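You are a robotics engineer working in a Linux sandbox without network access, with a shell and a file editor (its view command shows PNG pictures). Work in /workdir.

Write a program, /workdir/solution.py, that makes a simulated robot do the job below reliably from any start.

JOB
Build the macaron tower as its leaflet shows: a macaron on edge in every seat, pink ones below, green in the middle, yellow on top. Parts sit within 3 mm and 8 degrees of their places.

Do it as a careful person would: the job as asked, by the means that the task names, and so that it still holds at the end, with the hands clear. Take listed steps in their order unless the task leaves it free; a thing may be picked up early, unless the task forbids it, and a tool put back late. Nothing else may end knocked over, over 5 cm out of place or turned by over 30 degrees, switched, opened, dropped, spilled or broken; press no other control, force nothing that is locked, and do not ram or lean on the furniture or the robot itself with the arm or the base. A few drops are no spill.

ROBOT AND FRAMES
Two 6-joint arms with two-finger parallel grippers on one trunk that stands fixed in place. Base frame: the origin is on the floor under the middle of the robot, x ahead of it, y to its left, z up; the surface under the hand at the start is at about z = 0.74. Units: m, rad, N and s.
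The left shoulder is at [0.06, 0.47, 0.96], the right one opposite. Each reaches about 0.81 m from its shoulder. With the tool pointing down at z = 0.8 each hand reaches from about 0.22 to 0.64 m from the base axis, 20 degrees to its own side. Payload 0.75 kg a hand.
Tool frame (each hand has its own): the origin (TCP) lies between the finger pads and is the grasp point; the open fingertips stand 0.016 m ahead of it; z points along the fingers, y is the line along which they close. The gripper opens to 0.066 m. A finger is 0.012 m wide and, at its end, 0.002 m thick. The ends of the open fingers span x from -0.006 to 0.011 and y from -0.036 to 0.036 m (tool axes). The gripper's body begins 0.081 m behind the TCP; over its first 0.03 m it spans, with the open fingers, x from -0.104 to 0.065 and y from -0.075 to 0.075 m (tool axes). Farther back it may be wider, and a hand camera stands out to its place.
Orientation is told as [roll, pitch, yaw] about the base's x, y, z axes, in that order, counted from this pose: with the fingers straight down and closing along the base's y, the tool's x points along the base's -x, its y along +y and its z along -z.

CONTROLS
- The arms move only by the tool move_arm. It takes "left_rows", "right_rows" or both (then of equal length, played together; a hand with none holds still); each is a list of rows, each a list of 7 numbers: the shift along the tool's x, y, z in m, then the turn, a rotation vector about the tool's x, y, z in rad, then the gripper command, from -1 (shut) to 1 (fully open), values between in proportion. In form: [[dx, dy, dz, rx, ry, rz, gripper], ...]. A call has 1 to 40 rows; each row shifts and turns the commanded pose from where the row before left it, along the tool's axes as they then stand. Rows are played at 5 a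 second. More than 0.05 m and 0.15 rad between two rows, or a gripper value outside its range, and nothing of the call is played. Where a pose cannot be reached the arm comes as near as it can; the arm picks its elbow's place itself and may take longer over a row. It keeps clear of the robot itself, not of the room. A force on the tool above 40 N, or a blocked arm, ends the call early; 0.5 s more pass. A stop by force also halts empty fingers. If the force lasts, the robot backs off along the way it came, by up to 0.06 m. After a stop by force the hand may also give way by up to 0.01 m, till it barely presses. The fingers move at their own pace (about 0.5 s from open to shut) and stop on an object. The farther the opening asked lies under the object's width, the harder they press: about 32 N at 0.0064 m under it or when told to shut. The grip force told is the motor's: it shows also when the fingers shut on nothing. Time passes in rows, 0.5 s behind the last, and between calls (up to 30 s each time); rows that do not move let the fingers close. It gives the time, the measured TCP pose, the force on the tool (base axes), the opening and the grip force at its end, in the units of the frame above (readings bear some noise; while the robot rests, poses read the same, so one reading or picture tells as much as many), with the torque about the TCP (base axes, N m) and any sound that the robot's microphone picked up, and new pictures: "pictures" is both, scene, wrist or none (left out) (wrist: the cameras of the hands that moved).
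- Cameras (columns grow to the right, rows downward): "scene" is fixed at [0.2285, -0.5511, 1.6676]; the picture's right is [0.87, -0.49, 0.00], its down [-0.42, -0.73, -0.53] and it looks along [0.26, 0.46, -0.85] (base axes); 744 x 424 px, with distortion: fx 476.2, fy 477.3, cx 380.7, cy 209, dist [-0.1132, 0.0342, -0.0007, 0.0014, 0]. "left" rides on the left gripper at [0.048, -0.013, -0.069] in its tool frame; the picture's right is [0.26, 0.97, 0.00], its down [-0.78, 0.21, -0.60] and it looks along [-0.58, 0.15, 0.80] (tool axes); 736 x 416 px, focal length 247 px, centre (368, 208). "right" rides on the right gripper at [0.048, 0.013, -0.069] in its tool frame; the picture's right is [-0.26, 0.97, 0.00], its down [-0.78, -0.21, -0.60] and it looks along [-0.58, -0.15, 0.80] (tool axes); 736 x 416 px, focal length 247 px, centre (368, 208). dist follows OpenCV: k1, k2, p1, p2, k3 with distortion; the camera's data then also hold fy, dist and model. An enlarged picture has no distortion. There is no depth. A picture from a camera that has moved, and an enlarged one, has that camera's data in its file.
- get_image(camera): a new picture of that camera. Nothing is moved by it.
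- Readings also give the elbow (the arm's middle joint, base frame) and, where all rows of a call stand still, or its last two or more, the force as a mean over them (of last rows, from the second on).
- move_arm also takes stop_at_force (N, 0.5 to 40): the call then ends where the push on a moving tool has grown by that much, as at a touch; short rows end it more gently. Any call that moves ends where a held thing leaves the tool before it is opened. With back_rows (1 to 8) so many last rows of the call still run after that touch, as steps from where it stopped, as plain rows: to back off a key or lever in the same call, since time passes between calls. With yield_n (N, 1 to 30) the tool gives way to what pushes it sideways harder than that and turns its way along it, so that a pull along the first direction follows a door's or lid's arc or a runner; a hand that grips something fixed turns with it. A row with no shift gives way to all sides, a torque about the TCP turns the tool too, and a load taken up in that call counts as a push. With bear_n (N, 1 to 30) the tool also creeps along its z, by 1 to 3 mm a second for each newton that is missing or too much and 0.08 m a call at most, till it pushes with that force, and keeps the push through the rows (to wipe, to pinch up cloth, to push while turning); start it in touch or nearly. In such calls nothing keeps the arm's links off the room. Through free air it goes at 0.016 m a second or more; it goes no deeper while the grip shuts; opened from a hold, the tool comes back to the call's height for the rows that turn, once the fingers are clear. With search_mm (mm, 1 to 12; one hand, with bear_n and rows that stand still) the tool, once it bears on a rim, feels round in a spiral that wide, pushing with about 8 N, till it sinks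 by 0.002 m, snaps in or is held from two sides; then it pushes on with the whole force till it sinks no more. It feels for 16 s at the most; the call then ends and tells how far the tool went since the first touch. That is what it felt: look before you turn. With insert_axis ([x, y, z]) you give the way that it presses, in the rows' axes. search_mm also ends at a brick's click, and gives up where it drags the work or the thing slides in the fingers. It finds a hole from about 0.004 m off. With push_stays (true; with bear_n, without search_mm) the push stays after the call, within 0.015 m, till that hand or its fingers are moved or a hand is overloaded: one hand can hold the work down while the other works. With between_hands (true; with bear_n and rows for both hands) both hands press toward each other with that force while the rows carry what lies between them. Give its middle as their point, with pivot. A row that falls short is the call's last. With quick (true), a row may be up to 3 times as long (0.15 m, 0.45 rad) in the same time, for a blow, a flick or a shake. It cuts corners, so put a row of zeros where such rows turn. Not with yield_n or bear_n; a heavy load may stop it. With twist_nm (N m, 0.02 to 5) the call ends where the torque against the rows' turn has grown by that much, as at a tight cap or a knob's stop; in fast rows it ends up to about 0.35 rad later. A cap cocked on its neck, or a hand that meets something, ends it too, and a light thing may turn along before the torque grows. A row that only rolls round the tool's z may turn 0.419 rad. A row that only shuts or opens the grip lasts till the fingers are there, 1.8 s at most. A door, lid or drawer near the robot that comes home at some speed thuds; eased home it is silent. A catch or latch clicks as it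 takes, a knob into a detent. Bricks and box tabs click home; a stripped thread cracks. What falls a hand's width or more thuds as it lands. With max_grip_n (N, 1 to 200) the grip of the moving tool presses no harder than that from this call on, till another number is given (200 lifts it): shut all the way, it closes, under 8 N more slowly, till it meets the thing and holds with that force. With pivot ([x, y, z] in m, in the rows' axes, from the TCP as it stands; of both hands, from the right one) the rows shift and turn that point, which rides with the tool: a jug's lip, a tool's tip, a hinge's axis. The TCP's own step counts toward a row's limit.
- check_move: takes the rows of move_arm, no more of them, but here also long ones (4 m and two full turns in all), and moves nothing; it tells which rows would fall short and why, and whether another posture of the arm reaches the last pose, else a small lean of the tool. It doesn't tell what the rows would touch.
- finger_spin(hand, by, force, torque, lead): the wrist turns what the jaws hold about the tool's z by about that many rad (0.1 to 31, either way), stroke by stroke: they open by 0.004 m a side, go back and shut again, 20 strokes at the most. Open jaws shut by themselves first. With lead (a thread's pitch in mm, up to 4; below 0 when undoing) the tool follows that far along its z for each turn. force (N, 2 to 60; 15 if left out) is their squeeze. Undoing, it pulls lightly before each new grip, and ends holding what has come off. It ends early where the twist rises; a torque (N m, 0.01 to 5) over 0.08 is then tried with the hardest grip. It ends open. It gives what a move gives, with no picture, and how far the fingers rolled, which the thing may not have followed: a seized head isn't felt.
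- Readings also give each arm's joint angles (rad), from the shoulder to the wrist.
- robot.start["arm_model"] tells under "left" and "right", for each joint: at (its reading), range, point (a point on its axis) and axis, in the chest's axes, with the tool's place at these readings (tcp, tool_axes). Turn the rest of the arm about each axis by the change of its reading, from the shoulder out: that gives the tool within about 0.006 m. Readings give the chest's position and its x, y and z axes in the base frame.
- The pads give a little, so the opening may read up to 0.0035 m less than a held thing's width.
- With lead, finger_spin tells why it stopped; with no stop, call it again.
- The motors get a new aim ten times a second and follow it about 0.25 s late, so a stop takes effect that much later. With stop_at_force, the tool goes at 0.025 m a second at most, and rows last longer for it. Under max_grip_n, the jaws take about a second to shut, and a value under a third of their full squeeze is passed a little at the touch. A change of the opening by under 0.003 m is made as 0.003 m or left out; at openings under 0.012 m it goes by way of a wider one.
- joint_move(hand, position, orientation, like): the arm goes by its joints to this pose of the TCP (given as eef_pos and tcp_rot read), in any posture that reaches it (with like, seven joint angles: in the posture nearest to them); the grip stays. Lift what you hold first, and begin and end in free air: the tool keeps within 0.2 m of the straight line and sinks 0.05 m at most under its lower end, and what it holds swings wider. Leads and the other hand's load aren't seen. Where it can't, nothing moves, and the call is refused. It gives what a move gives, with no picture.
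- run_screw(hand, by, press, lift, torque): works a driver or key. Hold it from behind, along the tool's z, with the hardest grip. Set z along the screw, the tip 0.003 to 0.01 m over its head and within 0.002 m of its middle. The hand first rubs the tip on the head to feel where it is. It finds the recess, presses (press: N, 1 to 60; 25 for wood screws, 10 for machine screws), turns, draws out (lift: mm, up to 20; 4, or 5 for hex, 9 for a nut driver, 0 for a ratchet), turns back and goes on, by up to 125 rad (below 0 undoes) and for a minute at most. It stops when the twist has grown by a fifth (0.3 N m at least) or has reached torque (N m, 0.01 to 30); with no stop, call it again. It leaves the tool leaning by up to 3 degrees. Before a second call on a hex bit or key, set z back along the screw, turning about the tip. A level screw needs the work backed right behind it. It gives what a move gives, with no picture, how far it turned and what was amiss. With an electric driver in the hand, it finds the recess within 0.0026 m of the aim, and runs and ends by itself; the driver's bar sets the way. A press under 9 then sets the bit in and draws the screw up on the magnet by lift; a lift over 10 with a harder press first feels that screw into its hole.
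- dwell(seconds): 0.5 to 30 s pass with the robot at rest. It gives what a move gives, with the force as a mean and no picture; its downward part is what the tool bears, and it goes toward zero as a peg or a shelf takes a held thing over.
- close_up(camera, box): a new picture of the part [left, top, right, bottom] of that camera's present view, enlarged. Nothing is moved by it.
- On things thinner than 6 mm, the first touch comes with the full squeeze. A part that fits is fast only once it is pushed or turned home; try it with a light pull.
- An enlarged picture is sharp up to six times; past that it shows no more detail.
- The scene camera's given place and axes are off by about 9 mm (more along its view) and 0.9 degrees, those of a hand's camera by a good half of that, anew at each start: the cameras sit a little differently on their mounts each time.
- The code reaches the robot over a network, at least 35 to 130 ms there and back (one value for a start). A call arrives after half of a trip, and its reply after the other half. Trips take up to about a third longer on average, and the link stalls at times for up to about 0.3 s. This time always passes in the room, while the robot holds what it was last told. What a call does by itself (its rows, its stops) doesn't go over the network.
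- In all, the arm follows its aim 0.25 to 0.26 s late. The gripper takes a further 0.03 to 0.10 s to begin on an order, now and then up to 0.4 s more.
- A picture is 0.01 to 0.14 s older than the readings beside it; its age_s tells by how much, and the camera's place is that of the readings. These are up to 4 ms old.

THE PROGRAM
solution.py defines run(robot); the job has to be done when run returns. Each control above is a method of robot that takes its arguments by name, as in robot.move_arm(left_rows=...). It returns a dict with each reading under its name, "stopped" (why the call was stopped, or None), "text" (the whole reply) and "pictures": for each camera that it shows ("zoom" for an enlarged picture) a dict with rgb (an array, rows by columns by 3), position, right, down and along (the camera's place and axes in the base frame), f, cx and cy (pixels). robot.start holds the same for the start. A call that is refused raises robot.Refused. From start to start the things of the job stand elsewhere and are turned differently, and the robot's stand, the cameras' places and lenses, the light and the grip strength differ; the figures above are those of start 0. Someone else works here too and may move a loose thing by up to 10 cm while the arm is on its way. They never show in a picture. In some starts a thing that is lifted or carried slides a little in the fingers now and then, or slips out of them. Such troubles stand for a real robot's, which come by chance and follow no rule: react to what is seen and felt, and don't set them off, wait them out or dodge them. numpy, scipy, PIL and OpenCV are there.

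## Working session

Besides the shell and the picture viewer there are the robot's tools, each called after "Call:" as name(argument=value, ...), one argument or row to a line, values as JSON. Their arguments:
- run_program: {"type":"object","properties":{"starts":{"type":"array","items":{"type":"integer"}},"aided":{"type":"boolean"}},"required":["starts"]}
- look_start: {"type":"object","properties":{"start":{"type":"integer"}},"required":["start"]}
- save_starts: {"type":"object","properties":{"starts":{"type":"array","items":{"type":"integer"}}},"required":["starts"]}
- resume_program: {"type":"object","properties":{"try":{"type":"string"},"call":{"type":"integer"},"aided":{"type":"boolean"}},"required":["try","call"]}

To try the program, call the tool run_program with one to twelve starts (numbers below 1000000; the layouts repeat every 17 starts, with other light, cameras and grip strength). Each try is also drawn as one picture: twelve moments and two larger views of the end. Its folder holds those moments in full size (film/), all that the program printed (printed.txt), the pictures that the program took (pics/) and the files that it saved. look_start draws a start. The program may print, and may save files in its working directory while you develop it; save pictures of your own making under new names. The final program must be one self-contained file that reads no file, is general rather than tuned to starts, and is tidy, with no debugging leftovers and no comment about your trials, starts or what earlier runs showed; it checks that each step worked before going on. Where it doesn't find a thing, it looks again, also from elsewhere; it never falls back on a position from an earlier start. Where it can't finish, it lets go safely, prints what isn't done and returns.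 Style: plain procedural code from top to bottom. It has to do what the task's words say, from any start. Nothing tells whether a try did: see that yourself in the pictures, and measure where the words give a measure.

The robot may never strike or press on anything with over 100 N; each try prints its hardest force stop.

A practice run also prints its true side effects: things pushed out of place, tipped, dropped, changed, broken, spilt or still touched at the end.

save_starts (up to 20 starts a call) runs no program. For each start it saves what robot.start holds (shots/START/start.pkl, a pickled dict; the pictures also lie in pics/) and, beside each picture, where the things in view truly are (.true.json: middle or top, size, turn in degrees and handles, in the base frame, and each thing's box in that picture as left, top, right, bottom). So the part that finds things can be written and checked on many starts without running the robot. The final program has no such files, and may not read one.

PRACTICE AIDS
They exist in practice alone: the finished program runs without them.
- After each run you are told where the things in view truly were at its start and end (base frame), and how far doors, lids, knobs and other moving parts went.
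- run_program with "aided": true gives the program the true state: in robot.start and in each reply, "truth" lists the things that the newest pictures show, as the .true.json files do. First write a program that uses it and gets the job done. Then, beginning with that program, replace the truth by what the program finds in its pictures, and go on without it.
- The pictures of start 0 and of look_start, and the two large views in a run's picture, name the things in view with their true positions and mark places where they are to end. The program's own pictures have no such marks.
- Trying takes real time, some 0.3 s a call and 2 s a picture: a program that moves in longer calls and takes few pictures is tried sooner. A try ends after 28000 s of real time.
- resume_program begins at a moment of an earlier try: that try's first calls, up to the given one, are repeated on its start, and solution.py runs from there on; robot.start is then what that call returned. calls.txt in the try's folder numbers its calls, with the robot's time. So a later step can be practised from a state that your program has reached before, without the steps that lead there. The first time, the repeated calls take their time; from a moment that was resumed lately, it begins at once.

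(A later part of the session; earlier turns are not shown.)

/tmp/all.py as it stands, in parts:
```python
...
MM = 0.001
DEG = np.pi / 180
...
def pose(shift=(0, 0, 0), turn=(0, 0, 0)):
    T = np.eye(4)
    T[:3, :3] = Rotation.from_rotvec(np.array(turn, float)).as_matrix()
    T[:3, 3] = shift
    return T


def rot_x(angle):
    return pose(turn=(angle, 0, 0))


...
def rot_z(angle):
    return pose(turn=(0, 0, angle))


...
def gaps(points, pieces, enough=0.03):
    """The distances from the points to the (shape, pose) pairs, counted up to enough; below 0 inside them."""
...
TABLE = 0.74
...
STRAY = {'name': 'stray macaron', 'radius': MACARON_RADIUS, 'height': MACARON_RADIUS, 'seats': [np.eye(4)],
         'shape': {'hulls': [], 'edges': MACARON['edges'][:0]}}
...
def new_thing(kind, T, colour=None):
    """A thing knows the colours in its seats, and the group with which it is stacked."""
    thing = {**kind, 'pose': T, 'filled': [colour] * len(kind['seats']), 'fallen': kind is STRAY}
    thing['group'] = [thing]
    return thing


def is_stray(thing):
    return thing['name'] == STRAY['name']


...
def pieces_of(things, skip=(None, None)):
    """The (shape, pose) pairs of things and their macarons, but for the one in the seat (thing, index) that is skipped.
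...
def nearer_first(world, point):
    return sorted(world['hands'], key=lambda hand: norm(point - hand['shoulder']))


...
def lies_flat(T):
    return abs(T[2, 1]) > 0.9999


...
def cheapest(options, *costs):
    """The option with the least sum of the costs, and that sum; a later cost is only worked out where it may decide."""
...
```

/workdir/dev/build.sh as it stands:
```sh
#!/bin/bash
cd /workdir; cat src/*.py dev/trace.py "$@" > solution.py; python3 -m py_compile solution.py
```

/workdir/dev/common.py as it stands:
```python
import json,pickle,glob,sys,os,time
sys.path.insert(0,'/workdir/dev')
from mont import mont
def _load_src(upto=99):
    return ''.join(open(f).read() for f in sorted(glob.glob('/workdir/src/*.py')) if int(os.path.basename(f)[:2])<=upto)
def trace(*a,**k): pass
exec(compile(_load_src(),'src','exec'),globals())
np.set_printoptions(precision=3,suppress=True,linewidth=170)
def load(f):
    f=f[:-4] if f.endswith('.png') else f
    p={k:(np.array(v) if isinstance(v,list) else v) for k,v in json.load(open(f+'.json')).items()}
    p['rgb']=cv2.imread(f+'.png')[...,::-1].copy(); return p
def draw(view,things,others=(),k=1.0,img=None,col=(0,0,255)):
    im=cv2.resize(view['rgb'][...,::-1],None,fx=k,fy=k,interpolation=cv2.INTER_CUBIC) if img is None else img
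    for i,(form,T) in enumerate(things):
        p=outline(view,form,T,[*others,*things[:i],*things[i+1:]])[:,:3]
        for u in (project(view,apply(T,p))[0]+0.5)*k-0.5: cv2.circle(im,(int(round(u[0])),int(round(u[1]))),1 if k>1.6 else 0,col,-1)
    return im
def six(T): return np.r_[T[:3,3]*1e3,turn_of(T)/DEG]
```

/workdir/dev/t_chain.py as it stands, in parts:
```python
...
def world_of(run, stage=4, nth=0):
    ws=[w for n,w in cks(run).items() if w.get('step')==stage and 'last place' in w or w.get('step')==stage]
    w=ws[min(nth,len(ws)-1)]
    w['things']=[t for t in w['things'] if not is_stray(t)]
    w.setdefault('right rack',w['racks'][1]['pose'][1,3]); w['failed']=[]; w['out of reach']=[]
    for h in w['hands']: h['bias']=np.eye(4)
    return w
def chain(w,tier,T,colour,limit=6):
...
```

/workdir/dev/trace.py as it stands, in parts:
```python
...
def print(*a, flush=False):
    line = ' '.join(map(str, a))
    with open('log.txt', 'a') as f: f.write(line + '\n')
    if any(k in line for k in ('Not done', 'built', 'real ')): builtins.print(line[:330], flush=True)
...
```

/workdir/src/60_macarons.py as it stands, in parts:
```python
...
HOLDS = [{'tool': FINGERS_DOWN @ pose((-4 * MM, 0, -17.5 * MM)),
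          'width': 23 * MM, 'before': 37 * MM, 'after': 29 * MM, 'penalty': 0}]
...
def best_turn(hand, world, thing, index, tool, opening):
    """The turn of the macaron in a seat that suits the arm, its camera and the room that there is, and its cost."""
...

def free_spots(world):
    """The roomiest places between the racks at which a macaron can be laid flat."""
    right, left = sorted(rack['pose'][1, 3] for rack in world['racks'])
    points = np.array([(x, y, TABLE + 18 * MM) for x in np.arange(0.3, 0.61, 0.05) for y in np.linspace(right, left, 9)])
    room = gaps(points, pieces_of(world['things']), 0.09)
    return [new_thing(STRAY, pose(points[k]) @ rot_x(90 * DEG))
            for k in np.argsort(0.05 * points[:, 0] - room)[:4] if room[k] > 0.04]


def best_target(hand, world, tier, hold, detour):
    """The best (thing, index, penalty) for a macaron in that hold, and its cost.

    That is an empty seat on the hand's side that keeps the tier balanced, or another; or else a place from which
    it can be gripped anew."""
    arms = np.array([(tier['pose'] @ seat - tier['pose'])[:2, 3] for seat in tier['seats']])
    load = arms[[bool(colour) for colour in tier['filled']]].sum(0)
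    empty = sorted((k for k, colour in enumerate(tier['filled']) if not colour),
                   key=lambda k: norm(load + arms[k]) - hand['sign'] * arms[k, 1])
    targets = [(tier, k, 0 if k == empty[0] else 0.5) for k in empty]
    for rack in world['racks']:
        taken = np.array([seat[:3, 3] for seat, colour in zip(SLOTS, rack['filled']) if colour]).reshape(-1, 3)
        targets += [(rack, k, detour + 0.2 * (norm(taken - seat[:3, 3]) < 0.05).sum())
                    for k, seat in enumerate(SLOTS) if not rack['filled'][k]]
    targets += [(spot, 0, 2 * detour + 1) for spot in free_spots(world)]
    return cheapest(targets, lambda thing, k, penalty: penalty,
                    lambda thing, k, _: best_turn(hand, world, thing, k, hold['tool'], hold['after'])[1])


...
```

```bash
cd /workdir; cp -r src bak/src_035; python3 - <<'E'
import re
p='src/60_macarons.py'; s=open(p).read()
old=s[s.index('def free_spots'):s.index('def best_target')]
new='''def free_spots(world, height, turns):
    """The roomiest places between the racks, with a macaron at that height over them and turned in those ways."""
    right, left = sorted(rack['pose'][1, 3] for rack in world['racks'])
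    points = np.array([(x, y, TABLE + height) for x in np.arange(0.3, 0.61, 0.05) for y in np.linspace(right, left, 9)])
    room = gaps(points, pieces_of(world['things']), 0.09)
    return [new_thing(STRAY, pose(points[k]) @ turn)
            for k in np.argsort(0.05 * points[:, 0] - room)[:4] if room[k] > 0.04 for turn in turns]


'''
s=s.replace(old,new)
s=s.replace('''    targets += [(spot, 0, 2 * detour + 1) for spot in free_spots(world)]
    return cheapest(targets, lambda thing, k, penalty: penalty,
                    lambda thing, k, _: best_turn(hand, world, thing, k, hold['tool'], hold['after'])[1])
''','''    targets += [(spot, 0, detour + 0.6) for spot in free_spots(world, 21 * MM, map(rot_z, np.arange(0, 180, 30) * DEG))]
    targets += [(spot, 0, 2 * detour + 1.5) for spot in free_spots(world, 18 * MM, [rot_x(90 * DEG)])]

    def next_grip(thing, k, _):
        if thing is tier or lies_flat(thing['pose']):
            return 0
        return min(best_turn(other, world, thing, k, HOLDS[0]['tool'], HOLDS[0]['before'])[1] for other in world['hands'])

    return cheapest(targets, lambda thing, k, penalty: penalty,
                    lambda thing, k, _: best_turn(hand, world, thing, k, hold['tool'], hold['after'])[1], next_grip)
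''')
s=s.replace("map(rot_z, np.arange(0, 180, 30) * DEG)","[rot_z(k * 30 * DEG) for k in range(6)]")
open(p,'w').write(s)
E
cd dev; cat > t_chain2.py <<'E'
from t_chain import *
run,stage=sys.argv[1],int(sys.argv[2]); w=world_of(run,stage,int(sys.argv[3]))
tier,colour={4:(w['base'],'pink'),6:(w['middle'],'green'),8:(w['top'],'yellow')}[w['step']]
print([ (t['name'],t['pose'][:2,3]) for t in w['things']],[r['filled'] for r in w['racks']])
x,y=map(float,sys.argv[4].split(','))
for k in range(len(tier['seats'])):
    tier['filled']=[colour]*len(tier['seats']); tier['filled'][k]=None; t0=time.time(); keep=[list(r['filled']) for r in w['racks']]
    print(k,(tier['pose']@tier['seats'][k])[:2,3],chain(w,tier,pose((x,y,TABLE+0.0115))@rot_x(90*DEG),colour,4),'%.0fs'%(time.time()-t0),flush=True)
    for r,f in zip(w['racks'],keep): r['filled']=f
E
(timeout 560 python3 t_chain2.py 025_start20 4 9 0.311,-0.283 > /tmp/a.txt &  timeout 560 python3 t_chain2.py 025_start19 4 9 0.306,-0.216 > /tmp/b.txt; wait); cat /tmp/a.txt /tmp/b.txt | cut -c1-420
```

```text
[('rack', array([0.465, 0.254])), ('rack', array([ 0.482, -0.274])), ('base', array([ 0.358, -0.006])), ('middle tier', array([0.733, 0.265])), ('top tier', array([ 0.636, -0.245]))] [[None, 'green', None, 'green', None, 'yellow', 'green', None, None], ['yellow', None, 'green', None, 'green', None, None, 'green', 'yellow']]
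0 [0.428 0.031] ['r11>stray(0.30,-0.27 flat) 4.6', 'r9>stray(0.30,-0.27) 5.0', 'r0>base(0.43,0.03) 0.9'] 26s
1 [0.388 0.067] ['r11>stray(0.30,-0.27 flat) 4.6', 'r9>stray(0.30,-0.27) 5.0', 'r0>base(0.39,0.07) 1.3'] 32s
2 [0.334 0.069] ['r11>stray(0.30,-0.27 flat) 4.6', 'r9>stray(0.30,-0.27) 5.0', 'r0>base(0.33,0.07) 0.8'] 22s
3 [0.292 0.036] ['r11>stray(0.30,-0.27 flat) 4.6', 'r9>stray(0.30,-0.27) 5.0', 'r0>base(0.29,0.04) 0.8'] 24s
4 [ 0.281 -0.017] ['r11>stray(0.30,-0.27 flat) 4.6', 'r9>stray(0.30,-0.27) 5.0', 'r0>base(0.28,-0.02) 0.8'] 24s
5 [ 0.306 -0.064] ['r11>stray(0.30,-0.27 flat) 4.6', 'r9>base(0.31,-0.06) 4.0'] 24s
6 [ 0.355 -0.084] ['r10>base(0.36,-0.08) 2.5'] 7s
7 [ 0.407 -0.068] ['r10>base(0.41,-0.07) 2.1'] 6s
8 [ 0.435 -0.022] ['r11>stray(0.30,-0.27 flat) 4.6', 'r9>stray(0.30,-0.27) 5.0', 'r0>base(0.43,-0.02) 0.8'] 24s
[('rack', array([0.426, 0.242])), ('rack', array([ 0.462, -0.274])), ('base', array([ 0.365, -0.01 ])), ('middle tier', array([0.709, 0.291])), ('top tier', array([ 0.639, -0.173]))] [[None, 'green', None, 'green', None, 'yellow', 'green', 'pink', None], ['yellow', 'pink', 'green', 'pink', 'green', 'pink', 'pink', 'green', 'yellow']]
0 [0.443 0.   ] ['r3>stray(0.30,-0.27) 6.1', 'r0>base(0.44,0.00) 0.8'] 18s
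1 [0.418 0.048] ['r3>stray(0.30,-0.27) 6.1', 'r0>base(0.42,0.05) 1.3'] 22s
2 [0.368 0.068] ['r3>stray(0.30,-0.27) 6.1', 'r0>base(0.37,0.07) 0.9'] 16s
3 [0.317 0.052] ['r3>stray(0.30,-0.27) 6.1', 'r0>base(0.32,0.05) 0.8'] 16s
4 [0.288 0.007] ['r3>stray(0.30,-0.27) 6.1', 'r0>base(0.29,0.01) 0.8'] 16s
5 [ 0.295 -0.047] ['r3>stray(0.30,-0.27) 6.1', 'r0>base(0.30,-0.05) 0.8'] 17s
6 [ 0.335 -0.083] ['r10>base(0.34,-0.08) 2.3'] 11s
7 [ 0.389 -0.085] ['r10>base(0.39,-0.09) 2.4'] 12s
8 [ 0.431 -0.052] ['r3>base(0.43,-0.05) 2.8'] 10s
```

```bash
cd /workdir; sed -i 's/2 \* detour + 1.5) for spot/2 * detour + 2) for spot/' src/60_macarons.py; cat > dev/stress3.py <<'E'
# ---- development only: sends macarons by way of a flat spot and an on-edge spot
_MODE = {'mode': None, 'moves': 0}
_cheapest = cheapest
def cheapest(options, *costs):
    if _MODE['mode'] and options and len(options[0]) == 3 and isinstance(options[0][0], dict) and 'seats' in options[0][0]:
        options = [(t, k, p) for t, k, p in options if is_stray(t) and lies_flat(t['pose']) == (_MODE['mode'] == 'flat')]
    return _cheapest(options, *costs)
_move_macaron = move_macaron
def move_macaron(world, tier, source, index, tries):
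    _MODE['moves'] += 1
    if _MODE['moves'] > 14 and not is_stray(source): return False
    _MODE['mode'] = 'flat' if not is_stray(source) else 'edge' if lies_flat(source['pose']) and tries < 4 else None
    trace('MODE', _MODE['mode'], post=world)
    if _MODE['mode'] and not any(best_turn(h, world, source, index, o['tool'], o['before'])[1] < 9 and best_target(h, world, tier, o, 1)[1] < 99 for h in nearer_first(world, source['pose'][:3, 3])[:1] for o in HOLDS):
        _MODE['mode'] = None
    return _move_macaron(world, tier, source, index, tries)
E
dev/build.sh dev/stress3.py
```

```text
(no output)
```

Call:
run_program(
  starts=[17,18,19,20,21,22,23,24],
  aided=true,
)

```text
start 17: the program ran to its end; ended at 457 s after 202 calls; force stops 0; side effects: none; picture: runs/036_start17/film.png
truly, at the start (base frame, m): tower base middle [0.624, -0.096, 0.78], turned 93.0 degrees; middle tier middle [0.73, 0.193, 0.774], turned -57.0 degrees; top tier middle [0.683, -0.309, 0.779], turned -111.0 degrees; macaron middle [0.441, 0.192, 0.768], turned -152.0 degrees; macaron middle [0.491, 0.1, 0.768], turned -152.0 degrees; macaron middle [0.506, 0.168, 0.768], turned -152.0 degrees; macaron middle [0.522, 0.236, 0.768], turned -151.0 degrees; macaron middle [0.547, 0.19, 0.768], turned -151.0 degrees; macaron middle [0.443, -0.386, 0.768], turned -143.0 degrees; macaron middle [0.449, -0.317, 0.768], turned -143.0 degrees; macaron middle [0.511, -0.4, 0.768], turned -143.0 degrees; macaron middle [0.548, -0.373, 0.768], turned -143.0 degrees; macaron middle [0.466, 0.146, 0.768], turned -152.0 degrees; macaron middle [0.531, 0.122, 0.768], turned -152.0 degrees; macaron middle [0.571, 0.144, 0.768], turned -152.0 degrees; macaron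 middle [0.412, -0.344, 0.768], turned -143.0 degrees
truly, at the end (base frame, m): tower base middle [0.34, -0.033, 0.78], turned 99.0 degrees; middle tier middle [0.73, 0.193, 0.774], turned -57.0 degrees; top tier middle [0.683, -0.309, 0.779], turned -111.0 degrees; macaron middle [0.441, 0.192, 0.768], turned 28.0 degrees; macaron middle [0.341, 0.044, 0.779], turned 137.0 degrees; macaron middle [0.506, 0.168, 0.768], turned -152.0 degrees; macaron middle [0.522, 0.236, 0.768], turned 28.0 degrees; macaron middle [0.546, 0.19, 0.768], turned -152.0 degrees; macaron middle [0.443, -0.386, 0.768], turned -143.0 degrees; macaron middle [0.449, -0.317, 0.768], turned -143.0 degrees; macaron middle [0.511, -0.4, 0.768], turned -143.0 degrees; macaron middle [0.548, -0.373, 0.768], turned -143.0 degrees; macaron middle [0.465, 0.146, 0.768], turned -152.0 degrees; macaron middle [0.531, 0.122, 0.768], turned 20.0 degrees; macaron middle [0.571, 0.144, 0.768], turned 24.0 degrees; macaron middle [0.412, -0.344, 0.768], turned -143.0 degrees
Not done: the pink macarons, the middle tier, the green macarons, the top tier, the yellow macarons.
real 677 s, cpu 186 s

start 18: the program ran to its end; ended at 1581 s after 919 calls; force stops 0; side effects: none; picture: runs/036_start18/film.png
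truly, at the start (base frame, m): tower base middle [0.379, -0.075, 0.78], turned 71.0 degrees; middle tier middle [0.718, 0.164, 0.774], turned -72.0 degrees; top tier middle [0.673, -0.334, 0.779], turned -107.0 degrees; macaron middle [0.46, 0.226, 0.768], turned -166.0 degrees; macaron middle [0.484, 0.125, 0.768], turned -167.0 degrees; macaron middle [0.517, 0.186, 0.768], turned -166.0 degrees; macaron middle [0.549, 0.247, 0.768], turned -166.0 degrees; macaron middle [0.562, 0.197, 0.768], turned -166.0 degrees; macaron middle [0.465, -0.367, 0.768], turned -176.0 degrees; macaron middle [0.507, -0.312, 0.768], turned -176.0 degrees; macaron middle [0.514, -0.416, 0.768], turned -176.0 degrees; macaron middle [0.56, -0.413, 0.768], turned -176.0 degrees; macaron middle [0.472, 0.175, 0.768], turned -166.0 degrees; macaron middle [0.529, 0.135, 0.768], turned -166.0 degrees; macaron middle [0.574, 0.146, 0.768], turned -166.0 degrees; macaron middle [0.461, -0.315, 0.768], turned -176.0 degrees
truly, at the end (base frame, m): tower base middle [0.353, -0.022, 0.78], turned 70.0 degrees; middle tier middle [0.718, 0.164, 0.774], turned -72.0 degrees; top tier middle [0.673, -0.334, 0.779], turned -107.0 degrees; macaron middle [0.391, 0.046, 0.779], turned 82.0 degrees; macaron middle [0.339, 0.055, 0.779], turned 42.0 degrees; macaron middle [0.293, 0.028, 0.778], turned 139.0 degrees; macaron middle [0.56, 0.244, 0.768], turned -168.0 degrees; macaron middle [0.278, 0.131, 0.751], turned 144.0 degrees; macaron middle [0.34, -0.098, 0.779], turned -107.0 degrees; macaron middle [0.507, -0.312, 0.768], turned 179.0 degrees; macaron middle [0.392, -0.088, 0.778], turned 3.0 degrees; macaron middle [0.56, -0.412, 0.768], turned -176.0 degrees; macaron middle [0.58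, 0.142, 0.768], turned -169.0 degrees; macaron middle [0.461, -0.315, 0.768], turned 179.0 degrees; macaron middle [0.51, -0.364, 0.768], turned 4.0 degrees; macaron middle [0.556, -0.361, 0.768], turned 4.0 degrees
Not done: the pink macarons, the middle tier, the green macarons, the top tier, the yellow macarons.
real 1981 s, cpu 463 s

start 19: the program ran to its end; ended at 913 s after 563 calls; force stops 0; side effects: none; picture: runs/036_start19/film.png
truly, at the start (base frame, m): tower base middle [0.364, -0.013, 0.78], turned -103.0 degrees; middle tier middle [0.694, 0.295, 0.774], turned 144.0 degrees; top tier middle [0.637, -0.168, 0.779], turned -116.0 degrees; macaron middle [0.383, 0.292, 0.768], turned -178.0 degrees; macaron middle [0.386, 0.188, 0.768], turned -179.0 degrees; macaron middle [0.43, 0.242, 0.768], turned -178.0 degrees; macaron middle [0.475, 0.295, 0.768], turned -178.0 degrees; macaron middle [0.476, 0.243, 0.768], turned -178.0 degrees; macaron middle [0.413, -0.266, 0.768], turned 168.0 degrees; macaron middle [0.469, -0.225, 0.768], turned 168.0 degrees; macaron middle [0.448, -0.327, 0.768], turned 168.0 degrees; macaron middle [0.493, -0.336, 0.768], turned 168.0 degrees; macaron middle [0.384, 0.24, 0.768], turned -178.0 degrees; macaron middle [0.432, 0.19, 0.768], turned -178.0 degrees; macaron middle [0.478, 0.191, 0.768], turned -178.0 degrees; macaron middle [0.424, -0.215, 0.768], turned 168.0 degrees
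truly, at the end (base frame, m): tower base middle [0.364, -0.013, 0.78], turned -103.0 degrees; middle tier middle [0.694, 0.295, 0.774], turned 144.0 degrees; top tier middle [0.637, -0.168, 0.779], turned -116.0 degrees; macaron middle [0.317, 0.049, 0.778], turned 131.0 degrees; macaron middle [0.368, 0.065, 0.779], turned 102.0 degrees; macaron middle [0.417, 0.044, 0.779], turned 57.0 degrees; macaron middle [0.473, 0.295, 0.768], turned -178.0 degrees; macaron middle [0.475, 0.243, 0.768], turned 2.0 degrees; macaron middle [0.387, -0.087, 0.778], turned -73.0 degrees; macaron middle [0.469, -0.225, 0.768], turned 168.0 degrees; macaron middle [0.334, -0.084, 0.778], turned -113.0 degrees; macaron middle [0.493, -0.336, 0.768], turned -168.0 degrees; macaron middle [0.383, 0.24, 0.768], turned -174.0 degrees; macaron middle [0.43, 0.189, 0.768], turned -176.0 degrees; macaron middle [0.476, 0.191, 0.768], turned -178.0 degrees; macaron middle [0.424, -0.215, 0.768], turned -149.0 degrees
Not done: the pink macarons, the middle tier, the green macarons, the top tier, the yellow macarons.
real 1226 s, cpu 236 s

start 20: the program ran to its end; ended at 976 s after 628 calls; force stops 0; side effects: none; picture: runs/036_start20/film.png
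truly, at the start (base frame, m): tower base middle [0.512, -0.006, 0.78], turned -116.0 degrees; middle tier middle [0.744, 0.269, 0.774], turned -1.0 degrees; top tier middle [0.647, -0.24, 0.779], turned -102.0 degrees; macaron middle [0.422, 0.313, 0.768], turned 175.0 degrees; macaron middle [0.413, 0.21, 0.768], turned 175.0 degrees; macaron middle [0.463, 0.257, 0.768], turned 175.0 degrees; macaron middle [0.514, 0.305, 0.768], turned 175.0 degrees; macaron middle [0.509, 0.253, 0.768], turned 175.0 degrees; macaron middle [0.435, -0.268, 0.768], turned 170.0 degrees; macaron middle [0.49, -0.225, 0.768], turned 170.0 degrees; macaron middle [0.472, -0.327, 0.768], turned 170.0 degrees; macaron middle [0.517, -0.335, 0.768], turned 170.0 degrees; macaron middle [0.418, 0.262, 0.768], turned 175.0 degrees; macaron middle [0.459, 0.206, 0.768], turned 175.0 degrees; macaron middle [0.504, 0.201, 0.768], turned 175.0 degrees; macaron middle [0.445, -0.217, 0.768], turned 170.0 degrees
truly, at the end (base frame, m): tower base middle [0.354, -0.008, 0.78], turned -120.0 degrees; middle tier middle [0.354, -0.009, 0.842], turned 0.0 degrees; top tier middle [0.647, -0.24, 0.779], turned -102.0 degrees; macaron middle [0.38, 0.065, 0.779], turned 76.0 degrees; macaron middle [0.327, 0.064, 0.779], turned 128.0 degrees; macaron middle [0.287, 0.03, 0.778], turned 151.0 degrees; macaron middle [0.277, -0.022, 0.778], turned -162.0 degrees; macaron middle [0.421, 0.03, 0.779], turned -48.0 degrees; macaron middle [0.354, -0.086, 0.779], turned -74.0 degrees; macaron middle [0.304, -0.068, 0.779], turned -94.0 degrees; macaron middle [0.403, -0.068, 0.778], turned -50.0 degrees; macaron middle [0.43, -0.022, 0.778], turned -10.0 degrees; macaron middle [0.381, 0.038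, 0.835], turned 152.0 degrees; macaron middle [0.327, 0.038, 0.835], turned 120.0 degrees; macaron middle [0.327, -0.055, 0.834], turned -120.0 degrees; macaron middle [0.481, -0.276, 0.768], turned 169.0 degrees
Not done: the green macarons, the top tier, the yellow macarons.
real 1337 s, cpu 249 s

start 21: the program ran to its end; ended at 833 s after 573 calls; force stops 0; side effects: none; picture: runs/036_start21/film.png
truly, at the start (base frame, m): tower base middle [0.535, 0.028, 0.78], turned 102.0 degrees; middle tier middle [0.739, 0.259, 0.774], turned 90.0 degrees; top tier middle [0.616, -0.228, 0.779], turned -131.0 degrees; macaron middle [0.384, 0.33, 0.768], turned 169.0 degrees; macaron middle [0.364, 0.228, 0.768], turned 169.0 degrees; macaron middle [0.419, 0.271, 0.768], turned 169.0 degrees; macaron middle [0.474, 0.313, 0.768], turned 169.0 degrees; macaron middle [0.464, 0.262, 0.768], turned 169.0 degrees; macaron middle [0.392, -0.273, 0.768], turned -170.0 degrees; macaron middle [0.428, -0.214, 0.768], turned -170.0 degrees; macaron middle [0.446, -0.316, 0.768], turned -170.0 degrees; macaron middle [0.491, -0.309, 0.768], turned -170.0 degrees; macaron middle [0.374, 0.279, 0.768], turned 169.0 degrees; macaron middle [0.41, 0.22, 0.768], turned 169.0 degrees; macaron middle [0.455, 0.211, 0.768], turned 169.0 degrees; macaron middle [0.383, -0.222, 0.768], turned -170.0 degrees
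truly, at the end (base frame, m): tower base middle [0.339, 0.002, 0.78], turned 109.0 degrees; middle tier middle [0.739, 0.259, 0.774], turned 90.0 degrees; top tier middle [0.616, -0.228, 0.779], turned -131.0 degrees; macaron middle [0.38, 0.069, 0.779], turned 39.0 degrees; macaron middle [0.328, 0.079, 0.778], turned 99.0 degrees; macaron middle [0.281, 0.054, 0.778], turned 133.0 degrees; macaron middle [0.465, 0.316, 0.768], turned -8.0 degrees; macaron middle [0.413, 0.027, 0.779], turned 170.0 degrees; macaron middle [0.324, -0.074, 0.778], turned -101.0 degrees; macaron middle [0.278, -0.046, 0.778], turned -141.0 degrees; macaron middle [0.376, -0.066, 0.778], turned -67.0 degrees; macaron middle [0.491, -0.309, 0.768], turned -139.0 degrees; macaron middle [0.367, 0.277, 0.768], turned 171.0 degrees; macaron middle [0.405, 0.219, 0.768], turned 172.0 degrees; macaron middle [0.45, 0.213, 0.768], turned 172.0 degrees; macaron middle [0.383, -0.222, 0.768], turned -139.0 degrees
Not done: the pink macarons, the middle tier, the green macarons, the top tier, the yellow macarons.
real 1093 s, cpu 193 s

start 22: the program ran to its end; ended at 1188 s after 772 calls; force stops 0; side effects: none; picture: runs/036_start22/film.png
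truly, at the start (base frame, m): tower base middle [0.422, 0.065, 0.78], turned 63.0 degrees; middle tier middle [0.758, 0.362, 0.774], turned -45.0 degrees; top tier middle [0.661, -0.202, 0.779], turned 88.0 degrees; macaron middle [0.493, 0.401, 0.768], turned 176.0 degrees; macaron middle [0.486, 0.297, 0.768], turned 176.0 degrees; macaron middle [0.535, 0.346, 0.768], turned 176.0 degrees; macaron middle [0.585, 0.395, 0.768], turned 176.0 degrees; macaron middle [0.581, 0.343, 0.768], turned 176.0 degrees; macaron middle [0.464, -0.233, 0.768], turned 175.0 degrees; macaron middle [0.514, -0.185, 0.768], turned 175.0 degrees; macaron middle [0.505, -0.288, 0.768], turned 175.0 degrees; macaron middle [0.551, -0.292, 0.768], turned 175.0 degrees; macaron middle [0.489, 0.349, 0.768], turned 176.0 degrees; macaron middle [0.532, 0.294, 0.768], turned 176.0 degrees; macaron middle [0.578, 0.291, 0.768], turned 176.0 degrees; macaron middle [0.468, -0.181, 0.768], turned 175.0 degrees
truly, at the end (base frame, m): tower base middle [0.353, 0.015, 0.78], turned 61.0 degrees; middle tier middle [0.353, 0.016, 0.842], turned -180.0 degrees; top tier middle [0.661, -0.202, 0.779], turned 88.0 degrees; macaron middle [0.402, 0.075, 0.778], turned 51.0 degrees; macaron middle [0.352, 0.093, 0.778], turned 91.0 degrees; macaron middle [0.302, 0.074, 0.779], turned 141.0 degrees; macaron middle [0.276, 0.028, 0.778], turned 171.0 degrees; macaron middle [0.429, 0.03, 0.779], turned 90.0 degrees; macaron middle [0.328, -0.058, 0.778], turned -109.0 degrees; macaron middle [0.287, -0.025, 0.779], turned -133.0 degrees; macaron middle [0.381, -0.057, 0.778], turned -69.0 degrees; macaron middle [0.421, -0.023, 0.778], turned -24.0 degrees; macaron middle [0.38, 0.062, 0.835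], turned 162.0 degrees; macaron middle [0.53, 0.294, 0.768], turned 177.0 degrees; macaron middle [0.576, 0.291, 0.768], turned 176.0 degrees; macaron middle [0.468, -0.181, 0.768], turned -5.0 degrees
Not done: the green macarons, the top tier, the yellow macarons.
real 1499 s, cpu 274 s

start 23: the program ran to its end; ended at 1187 s after 746 calls; force stops 0; side effects: none; picture: runs/036_start23/film.png
truly, at the start (base frame, m): tower base middle [0.556, -0.035, 0.78], turned 112.0 degrees; middle tier middle [0.775, 0.236, 0.774], turned -98.0 degrees; top tier middle [0.684, -0.322, 0.779], turned 69.0 degrees; macaron middle [0.454, 0.29, 0.768], turned 180.0 degrees; macaron middle [0.454, 0.186, 0.768], turned 180.0 degrees; macaron middle [0.5, 0.238, 0.768], turned 180.0 degrees; macaron middle [0.546, 0.29, 0.768], turned 180.0 degrees; macaron middle [0.546, 0.238, 0.768], turned 180.0 degrees; macaron middle [0.407, -0.287, 0.768], turned 158.0 degrees; macaron middle [0.469, -0.256, 0.768], turned 158.0 degrees; macaron middle [0.43, -0.352, 0.768], turned 158.0 degrees; macaron middle [0.473, -0.369, 0.768], turned 158.0 degrees; macaron middle [0.454, 0.238, 0.768], turned 180.0 degrees; macaron middle [0.5, 0.186, 0.768], turned 180.0 degrees; macaron middle [0.546, 0.186, 0.768], turned 180.0 degrees; macaron middle [0.426, -0.239, 0.768], turned 158.0 degrees
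truly, at the end (base frame, m): tower base middle [0.345, 0.002, 0.78], turned 114.0 degrees; middle tier middle [0.344, 0.002, 0.842], turned -126.0 degrees; top tier middle [0.684, -0.322, 0.779], turned 69.0 degrees; macaron middle [0.378, 0.072, 0.778], turned 64.0 degrees; macaron middle [0.326, 0.077, 0.779], turned 93.0 degrees; macaron middle [0.282, 0.047, 0.779], turned 154.0 degrees; macaron middle [0.267, -0.003, 0.778], turned -175.0 degrees; macaron middle [0.415, 0.034, 0.779], turned -42.0 degrees; macaron middle [0.336, -0.075, 0.779], turned -124.0 degrees; macaron middle [0.289, -0.052, 0.778], turned -133.0 degrees; macaron middle [0.388, -0.062, 0.779], turned -44.0 degrees; macaron middle [0.419, -0.019, 0.779], turned -40.0 degrees; macaron middle [0.376, 0.045, 0.834], turned 147.0 degrees; macaron middle [0.502, 0.186, 0.768], turned -177.0 degrees; macaron middle [0.548, 0.186, 0.768], turned -175.0 degrees; macaron middle [0.426, -0.239, 0.768], turned -22.0 degrees
Not done: the green macarons, the top tier, the yellow macarons.
real 1487 s, cpu 269 s

start 24: the program ran to its end; ended at 1097 s after 772 calls; force stops 0; side effects: none; picture: runs/036_start24/film.png
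truly, at the start (base frame, m): tower base middle [0.414, -0.11, 0.78], turned 168.0 degrees; middle tier middle [0.699, 0.169, 0.774], turned -66.0 degrees; top tier middle [0.68, -0.373, 0.779], turned 78.0 degrees; macaron middle [0.462, 0.228, 0.768], turned 179.0 degrees; macaron middle [0.46, 0.124, 0.768], turned 179.0 degrees; macaron middle [0.507, 0.175, 0.768], turned 179.0 degrees; macaron middle [0.554, 0.226, 0.768], turned 179.0 degrees; macaron middle [0.553, 0.174, 0.768], turned 179.0 degrees; macaron middle [0.397, -0.346, 0.768], turned -176.0 degrees; macaron middle [0.439, -0.29, 0.768], turned -176.0 degrees; macaron middle [0.447, -0.394, 0.768], turned -176.0 degrees; macaron middle [0.493, -0.391, 0.768], turned -176.0 degrees; macaron middle [0.461, 0.176, 0.768], turned 179.0 degrees; macaron middle [0.506, 0.123, 0.768], turned 179.0 degrees; macaron middle [0.552, 0.122, 0.768], turned 179.0 degrees; macaron middle [0.394, -0.294, 0.768], turned -176.0 degrees
truly, at the end (base frame, m): tower base middle [0.335, -0.009, 0.78], turned 171.0 degrees; middle tier middle [0.334, -0.009, 0.842], turned 170.0 degrees; top tier middle [0.68, -0.373, 0.779], turned 78.0 degrees; macaron middle [0.295, 0.058, 0.779], turned 63.0 degrees; macaron middle [0.347, 0.068, 0.778], turned 74.0 degrees; macaron middle [0.393, 0.042, 0.778], turned 41.0 degrees; macaron middle [0.395, -0.057, 0.778], turned -129.0 degrees; macaron middle [0.35, -0.085, 0.778], turned -79.0 degrees; macaron middle [0.263, -0.037, 0.778], turned -158.0 degrees; macaron middle [0.297, -0.077, 0.778], turned -119.0 degrees; macaron middle [0.412, -0.007, 0.779], turned 28.0 degrees; macaron middle [0.316, 0.042, 0.835], turned -174.0 degrees; macaron middle [0.505, 0.123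, 0.768], turned 179.0 degrees; macaron middle [0.551, 0.122, 0.768], turned 179.0 degrees; macaron middle [0.394, -0.294, 0.768], turned 178.0 degrees; macaron middle [0.443, -0.342, 0.768], turned 178.0 degrees
Not done: the green macarons, the top tier, the yellow macarons.
real 1433 s, cpu 259 s
```

```bash
cd /workdir; for s in 17 18 19 20; do echo "=== $s"; grep -E "MODE| plan | target |STRAY\?|LOST|FAILED|BLOCKED|BADLY|left the tool|out of reach|force|\?\?" runs/036_start$s/log.txt | sed -E 's/.*(\?\?[^'"'"']*).*/          \1/' | awk '!/STRAY\?/ || $(NF-2)>0.45' | cut -c1-125 | uniq | head -95; done
```

```text
=== 17
  50  102s MODE flat 
  53  102s plan left 0 0.8411 
  71  135s target base 1 0.5115 
  88  156s MODE flat 
  91  156s plan left 9 8.911 
  94  169s TAKE FAILED 
  97  179s MODE flat 
 100  179s plan left 9 10.09 
 103  194s TAKE FAILED 
 104  199s !!! None ["left hand out of reach, approached as far as the arm can: row 6 (row 6: the arm can't take that pose fr
 106  201s MODE flat 
          ?? [0.571, 0.144, 0.768] 24.0 tilt 90
 109  201s plan left 9 10.19 
 114  213s TAKE FAILED 
 117  224s MODE flat 
 120  224s plan left 9 11.8 
 123  236s TAKE FAILED 
 126  247s MODE flat 
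 129  247s plan left 9 12.89 
 132  261s TAKE FAILED 
 135  271s MODE flat 
 138  271s plan left 9 14 
 141  286s TAKE FAILED 
 144  297s MODE flat 
 147  297s plan left 9 15.1 
 150  311s TAKE FAILED 
 153  322s MODE flat 
 156  322s plan left 9 16.2 
 159  335s TAKE FAILED 
 162  346s MODE flat 
 165  346s plan left 9 17.3 
 168  360s TAKE FAILED 
 171  371s MODE flat 
 174  371s plan left 9 18.4 
 177  386s TAKE FAILED 
 180  398s MODE flat 
 183  398s plan left 9 19.5 
 186  413s TAKE FAILED 
 189  424s MODE flat 
 192  424s plan left 9 20.6 
 195  439s TAKE FAILED 
=== 18
  51   96s MODE flat 
  54   96s plan left 0 0.8354 
  72  128s target base 2 0.5034 
  85  148s MODE flat 
  88  148s plan left 9 8.997 
 106  184s LOST [0.444 0.2   0.784] 
 110  187s !!! None ["left hand out of reach, approached as far as the arm can: row 11 (row 11: the arm can't take that pose 
 117  196s STRAY? [0.466 0.218 0.76 ] [-0.248  0.967 -0.064] [-0.003 -0.001] 0.7444 0.3244 v034
 117  196s MODE flat 
 120  196s plan left 9 9.64 
 138  232s LOST [0.447 0.201 0.786] 
 145  240s STRAY? [0.463 0.221 0.765] [-0.246  0.969  0.025] [-0.001  0.004] 0.8078 0.2609 v042
 145  240s MODE flat 
 148  240s plan left 9 10.27 
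 164  274s LOST [0.449 0.2   0.784] 
 171  284s STRAY? [0.466 0.22  0.765] [-0.238  0.971  0.025] [-0.002  0.004] 0.8088 0.2863 v050
 171  284s MODE flat 
 174  284s plan left 9 10.87 
 197  326s LOST [0.45  0.201 0.784] 
 204  335s STRAY? [0.468 0.22  0.765] [-0.228  0.973  0.025] [-0.002  0.004] 0.8141 0.3086 v059
 204  335s MODE flat 
 207  335s plan left 9 11.49 
 225  372s LOST [0.453 0.203 0.785] 
 232  380s STRAY? [0.468 0.227 0.768] [ 0.167 -0.975  0.146] [-0.001  0.007] 0.5242 0.2744 v067
 238  394s STRAY? [0.48  0.223 0.754] [-0.351  0.904  0.245] [-0.003 -0.008] 0.5947 0.3319 v073
 238  394s MODE None 
 244  400s plan left 0 0.9049 
 280  450s target base 1 0.5425 
 295  469s MODE flat 
 298  469s plan right 0 0.8397 
 314  501s target base 6 0.5081 
 331  525s BADLY SEATED base 6 
 331  525s LOST [ 0.336 -0.09   0.805] 
 338  534s STRAY? [ 0.337 -0.094  0.778] [-0.165 -0.927  0.337] [0.    0.017] 0.6653 0.5172 v103
 338  534s MODE flat 
 341  534s plan left 0 0.8346 
 358  566s target base 3 0.4972 
 375  587s MODE flat 
 378  587s plan right 0 1.54 
 396  619s target base 7 0.5311 
 409  637s MODE flat 
 412  637s plan left 9 7.962 
 428  668s target stray macaron 0 6.391 
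 440  687s LOST [0.296 0.175 0.781] 
          ?? [0.309, 0.186, 0.751] -142.0 tilt 180
 447  694s STRAY? [0.304 0.181 0.754] [-0.  0.  1.] [0.03  0.003] 0.7793 0.7793 v136
 447  694s MODE edge 
          ?? [0.309, 0.186, 0.751] -142.0 tilt 180
 450  694s plan left 3 4.294 
 468  747s target rack 7 3.043 
 482  777s MODE flat 
 485  777s plan left 9 9.174 
 500  809s target stray macaron 0 7.591 
 516  832s LOST [0.296 0.175 0.781] 
          ?? [0.31, 0.193, 0.751] -99.0 tilt 180
 523  839s STRAY? [0.305 0.189 0.755] [-0. -0.  1.] [0.03  0.003] 0.7636 0.7636 v157
 523  839s MODE edge 
          ?? [0.31, 0.193, 0.751] -99.0 tilt 180
 526  839s plan left 3 3.826 
 542  894s target stray macaron 0 3.643 
 558  922s LOST [0.293 0.17  0.79 ] 
          ?? [0.279, 0.123, 0.751] 137.0 tilt 180
 565  930s STRAY? [0.276 0.118 0.753] [0. 0. 1.] [0.03  0.002] 0.7145 0.7145 v167
 565  930s MODE None 
          ?? [0.279, 0.123, 0.751] 137.0 tilt 180
 568  930s plan left 3 5.258 
 588  981s target stray macaron 0 3.949 
 602 1007s LOST [0.297 0.168 0.786] 
          ?? [0.27, 0.136, 0.751] 5.0 tilt 180
 609 1014s STRAY? [0.267 0.132 0.755] [-0.  0.  1.] [0.03  0.004] 0.7117 0.7117 v178
 609 1014s MODE None 
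          ?? [0.27, 0.136, 0.751] 5.0 tilt 180
 612 1014s plan left 3 5.557 
 628 1059s target stray macaron 0 4.243 
 647 1089s LOST [0.295 0.172 0.786] 
          ?? [0.275, 0.134, 0.751] -120.0 tilt 180
 654 1097s STRAY? [0.272 0.13  0.753] [-0.  0.  1.] [0.03  0.001] 0.7312 0.7312 v189
 654 1097s MODE None 
          ?? [0.275, 0.134, 0.751] -120.0 tilt 180
 657 1097s plan left 3 5.858 
 677 1144s target stray macaron 0 4.543 
 693 1172s LOST [0.295 0.169 0.785] 
          ?? [0.281, 0.137, 0.751] 90.0 tilt 180
 700 1180s STRAY? [0.278 0.131 0.752] [-0.  0.  1.] [0.03  0.001] 0.7109 0.7109 v199
 700 1180s MODE None 
          ?? [0.281, 0.137, 0.751] 90.0 tilt 180
 703 1180s plan left 3 6.155 
 721 1224s target stray macaron 0 4.843 
 737 1252s LOST [0.295 0.172 0.785] 
          ?? [0.289, 0.146, 0.751] -19.0 tilt 180
 744 1260s STRAY? [0.285 0.141 0.754] [-0. -0.  1.] [0.03  0.002] 0.7433 0.7433 v209
 744 1260s MODE None 
          ?? [0.289, 0.146, 0.751] -19.0 tilt 180
 747 1260s plan left 3 6.413 
 767 1307s target stray macaron 0 5.143 
=== 19
  26   56s MODE flat 
  29   56s plan left 0 0.8486 
  47   89s target base 2 0.5119 
  64  113s MODE flat 
  67  113s plan left 0 0.8397 
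  80  139s target base 3 0.4923 
  95  160s MODE flat 
  98  160s plan right 0 0.8556 
 116  192s target base 7 0.5235 
 131  215s MODE flat 
 134  215s plan left 0 0.8632 
 152  249s target base 1 0.5466 
 169  270s MODE flat 
 172  270s plan right 0 0.8292 
 190  300s target base 6 0.4933 
 207  324s MODE flat 
 210  324s plan left 3 8.371 
 228  362s target stray macaron 0 6.174 
 242  384s LOST [0.608 0.035 0.788] 
          ?? [0.607, 0.048, 0.751] -67.0 tilt 180
 249  390s STRAY? [0.61  0.046 0.747] [0. 0. 1.] [ 0.03  -0.004] 0.7224 0.7224 v075
 249  390s MODE edge 
          ?? [0.607, 0.048, 0.751] -67.0 tilt 180
 252  390s plan left 3 4.558 
 278  439s target stray macaron 0 inf 
 289  459s LOST [0.62  0.039 0.781] 
          ?? [0.606, 0.049, 0.751] -67.0 tilt 180
 296  464s STRAY? [0.609 0.051 0.75 ] [ 0. -0.  1.] [ 0.03  -0.001] 0.718 0.718 v085
 296  464s MODE edge 
          ?? [0.606, 0.049, 0.751] -67.0 tilt 180
 299  464s plan left 3 4.952 
 315  503s target stray macaron 0 inf 
 322  519s LOST [0.622 0.036 0.782] 
          ?? [0.609, 0.047, 0.751] -66.0 tilt 180
 329  524s STRAY? [0.613 0.044 0.746] [0. 0. 1.] [ 0.03  -0.006] 0.7432 0.7432 v094
 329  524s MODE edge 
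          ?? [0.609, 0.047, 0.751] -66.0 tilt 180
 332  524s plan left 3 5.129 
 352  565s target stray macaron 0 inf 
 359  581s LOST [0.623 0.038 0.779] 
          ?? [0.611, 0.047, 0.751] -65.0 tilt 180
 366  588s STRAY? [0.614 0.052 0.753] [ 0. -0.  1.] [0.03  0.001] 0.7102 0.7102 v103
 366  588s MODE None 
          ?? [0.611, 0.047, 0.751] -65.0 tilt 180
 369  588s plan left 3 5.76 
 385  620s target rack 7 3.886 
 402  650s MODE flat 
 405  650s plan left 9 10.99 
 418  680s target stray macaron 0 9.431 
 434  704s LOST [0.602 0.104 0.78 ] 
          ?? [0.604, 0.121, 0.751] -126.0 tilt 180
 441  712s STRAY? [0.606 0.123 0.75 ] [ 0. -0.  1.] [ 0.03  -0.002] 0.7612 0.7612 v125
 441  712s MODE None 
          ?? [0.604, 0.121, 0.751] -126.0 tilt 180
 444  712s plan left 3 5.933 
 460  747s target rack 7 4.488 
 473  772s MODE flat 
 476  772s plan left 9 12.2 
 500  811s target stray macaron 0 10.63 
 512  831s LOST [0.599 0.106 0.78 ] 
          ?? [0.604, 0.126, 0.751] -138.0 tilt 180
 519  839s STRAY? [0.606 0.128 0.751] [ 0. -0.  1.] [ 0.03  -0.001] 0.743 0.743 v148
 519  839s MODE None 
          ?? [0.604, 0.126, 0.751] -138.0 tilt 180
 522  839s plan left 3 6.538 
 542  879s target rack 7 5.088 
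=== 20
  49   94s MODE flat 
  52   94s plan left 0 0.8303 
  66  122s target base 2 0.5007 
  81  140s MODE flat 
  84  140s plan left 0 0.8567 
  97  162s target base 1 0.5244 
 114  182s MODE flat 
 117  182s plan right 0 0.8459 
 131  211s target base 6 0.5152 
 146  234s MODE flat 
 149  234s plan left 0 0.8404 
 167  266s target base 3 0.5084 
 182  284s MODE flat 
 185  284s plan right 0 0.8639 
 199  315s target base 7 0.5341 
 216  336s MODE flat 
 219  336s plan left 9 7.938 
 233  370s target stray macaron 0 6.407 
 254  397s LOST [0.296 0.25  0.78 ] 
          ?? [0.299, 0.258, 0.751] -131.0 tilt 180
 261  404s STRAY? [0.298 0.256 0.751] [-0. -0.  1.] [ 0.03 -0.  ] 0.6921 0.6921 v078
 261  404s MODE edge 
          ?? [0.299, 0.258, 0.751] -131.0 tilt 180
 264  404s plan left 3 2.88 
 284  454s target base 0 1.339 
 306  482s MODE flat 
 309  482s plan right 0 0.8239 
 325  514s target base 5 0.4927 
 345  540s MODE flat 
 348  540s plan left 0 0.8613 
 366  568s target base 4 0.5348 
 383  589s MODE flat 
 386  589s plan right 0 0.8595 
 404  617s target base 8 0.5275 
 474  725s MODE flat 
 477  725s plan left 9 7.945 
 493  762s target stray macaron 0 6.419 
 507  783s LOST [0.31  0.253 0.779] 
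          ?? [0.313, 0.269, 0.751] -147.0 tilt 0
 514  790s STRAY? [0.313 0.266 0.751] [ 0. -0.  1.] [ 0.03  -0.001] 0.7253 0.7253 v158
 514  790s MODE edge 
          ?? [0.313, 0.269, 0.751] -147.0 tilt 0
 517  790s plan left 10 2.645 
 535  839s target middle tier 1 1.647 
 550  860s MODE flat 
 553  860s plan right 0 0.874 
 571  890s target middle tier 4 0.5445 
 588  919s MODE flat 
 591  919s plan left 0 0.8781 
 607  949s target middle tier 2 0.5449 
```

```bash
cd /workdir; awk '$1>=523 && $1<=612' runs/036_start18/log.txt | cut -c1-170; cat dev/show.py dev/crop.py
```

```text
 523  839s STRAY? [0.305 0.189 0.755] [-0. -0.  1.] [0.03  0.003] 0.7636 0.7636 v157
 523  839s ===== pink 4 4 3 
 523  839s MODE edge 
 526  839s plan left 3 3.826 
 530  878s stray [6.7 -9.2 2.3 | -0.0 0.0 0.0] 0.6845 v158
 530  878s miss [-26.6 -4.5 -134.6 | -0.1 0.1 -0.1] 
 533  882s stray [-4.6 3.8 -2.3 | -0.0 0.0 0.0] 0.6285 v159
 533  882s miss [4.1 5.2 -5.3 | 0.1 0.1 0.5] 
 535  886s lined [0.4 0.1 0.6 | -0.1 0.1 0.1] 
 537  886s stray [0.2 -0.1 -0.5 | -0.0 -0.0 0.0] 0.589 v160
 537  886s miss [0.1 0.6 0.7 | -0.1 0.1 0.1] 
 539  890s end [-0.0 -0.2 0.7 | -0.0 -0.3 -0.0] 
 540  892s grip 0.0406 
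 542  894s target stray macaron 0 3.643 
 544  907s held [-0.0 1.2 -1.3 | -0.6 -0.0 -0.2] [0.002 0.    0.013] 0.7255 v161
 544  907s miss [13.5 1.1 -126.2 | -0.2 0.6 0.5] 
 546  909s held [-0.0 0.3 -5.1 | 0.6 0.0 -0.1] [-0.002  0.     0.016] 0.7133 v162
 546  909s miss [0.6 -3.6 -2.1 | 0.5 -0.4 0.0] 
 552  916s lined [-1.4 1.1 1.2 | -0.0 -0.1 -0.2] 
 553  916s held [-0.0 -0.0 -0.1 | 0.0 -0.0 -0.0] [-0.002  0.     0.016] 0.723 v163
 553  916s miss [-1.4 1.2 1.3 | -0.0 -0.1 -0.2] 
 555  919s end [0.8 -0.7 -0.3 | 0.0 -0.0 -0.1] 
 558  922s ===== pink 4 3 4 
 558  922s LOST [0.293 0.17  0.79 ] 
 564  930s look rack [5.2 -4.5 12.5 | -1.3 -1.4 0.0] 0.705 v164
 564  930s look base [2.7 -4.3 0.1 | -1.2 -0.7 -0.2] 0.7063 v165
 564  930s patches v166
 565  930s STRAY? [0.276 0.118 0.753] [0. 0. 1.] [0.03  0.002] 0.7145 0.7145 v167
 565  930s ===== pink 4 4 4 
 565  930s MODE None 
 568  930s plan left 3 5.258 
 571  960s look base [8.6 0.1 -4.2 | -0.1 -1.7 0.8] 0.6888 v168
 572  960s stray [-1.2 -0.1 0.2 | 0.0 0.0 0.0] 0.6712 v169
 572  960s miss [-19.0 -1.8 -136.2 | 1.7 -1.2 -0.1] 
 575  964s stray [-0.6 2.2 -2.4 | -0.0 0.0 -0.0] 0.5898 v170
 575  964s miss [-1.9 6.9 -6.0 | -0.7 0.0 0.4] 
 581  972s lined [0.5 -0.4 1.2 | -0.1 0.1 -0.2] 
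 583  972s stray [0.4 -0.5 -0.1 | -0.0 -0.0 -0.0] 0.5949 v171
 583  972s miss [-0.2 -0.4 1.1 | -0.1 0.1 -0.2] 
 585  976s end [-0.8 -0.6 0.7 | 0.1 -0.1 0.2] 
 586  978s grip 0.0413 
 588  981s target stray macaron 0 3.949 
 590  993s held [-0.0 0.8 -1.1 | 1.0 -0.0 0.4] [0.003 0.    0.013] 0.7372 v172
 590  993s miss [16.8 1.4 -125.7 | 0.4 -1.1 0.2] 
 592  996s held [-0.0 -0.0 0.0 | -0.0 0.0 -0.0] [0.003 0.    0.013] 0.7092 v173
 592  996s miss [3.7 -2.2 -4.4 | 0.2 -0.1 -0.3] 
 596 1000s lined [-0.2 -0.6 -0.2 | 0.1 0.3 -0.3] 
 597 1000s held [-0.0 -0.0 0.0 | -0.0 0.0 -0.0] [0.003 0.    0.013] 0.7071 v174
 597 1000s miss [-0.2 -0.6 -0.2 | 0.1 0.3 -0.3] 
 599 1003s end [0.2 -0.5 0.6 | -0.0 -0.1 -0.1] 
 602 1007s ===== pink 4 3 5 
 602 1007s LOST [0.297 0.168 0.786] 
 608 1014s look rack [5.9 -5.3 12.4 | -1.5 -1.7 0.1] 0.6967 v175
 608 1014s look base [-1.8 -5.2 0.2 | -1.3 -0.5 -0.8] 0.7032 v176
 608 1014s patches v177
 609 1014s STRAY? [0.267 0.132 0.755] [-0.  0.  1.] [0.03  0.004] 0.7117 0.7117 v178
 609 1014s ===== pink 4 4 5 
 609 1014s MODE None 
 612 1014s plan left 3 5.557 
from common import *
def loadv(run,n):
    import zlib; b=open((glob.glob(f'/workdir/runs/{run}/v{int(n):03d}.pkl')+glob.glob(f'/workdir/runs/{run}*/v{int(n):03d}.pkl'))[0],'rb').read(); d=pickle.loads(zlib.decompress(b) if b[0]==0x78 else b); d['view']['rgb']=cv2.imdecode(d['jpg'],1); return d
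if __name__=='__main__':
    ims=[]; k=float(os.environ.get('K',1)); cols=int(os.environ.get('C',2))
    for n in sys.argv[2:]:
        d=loadv(sys.argv[1],n); v=d['view']; v['rgb']=(255*(v['rgb']/255.)**0.75).astype(np.uint8)
        im=draw(v,[(d['form'],d['at'])] if not os.environ.get('RAW') else [],d['others'],k=k); im=cv2.resize(im,(int(736*k),int(416*k))) if im.shape[1]!=int(736*k) or im.shape[0]!=int(416*k) else im
        cv2.putText(im,n,(5,20),0,0.7,(255,255,255),2); ims.append(im)
    while len(ims)%cols: ims.append(ims[0]*0)
    cv2.imwrite('/tmp/m.png',np.vstack([np.hstack(ims[i:i+cols]) for i in range(0,len(ims),cols)]))
"""crop.py run:n ...  -> /tmp/m.png, each view cropped round the fitted thing (env R half-size px, K zoom, C cols, RAW)"""
from show import *
R=int(os.environ.get('R',70)); k=float(os.environ.get('K',3)); cols=int(os.environ.get('C',4)); ims=[]
for a in sys.argv[1:]:
    run,n=a.split(':'); d=loadv(run,n); v=d['view']; v['rgb']=(255*(v['rgb']/255.)**0.75).astype(np.uint8)
    im=draw(v,[(d['form'],d['at'])] if not os.environ.get('RAW') else [],d['others'],k=k)
    c=(project(v,d['at'][:3,3])[0]*k).astype(int); r=int(R*k); im=cv2.copyMakeBorder(im,r,r,r,r,0)
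    c=c.clip(0,np.array(im.shape[1::-1])-2*r); im=im[c[1]:c[1]+2*r,c[0]:c[0]+2*r].copy(); cv2.putText(im,a,(5,20),0,0.6,(255,255,255),2); ims.append(im)
while len(ims)%cols: ims.append(ims[0]*0)
cv2.imwrite('/tmp/m.png',np.vstack([np.hstack(ims[i:i+cols]) for i in range(0,len(ims),cols)]))
```

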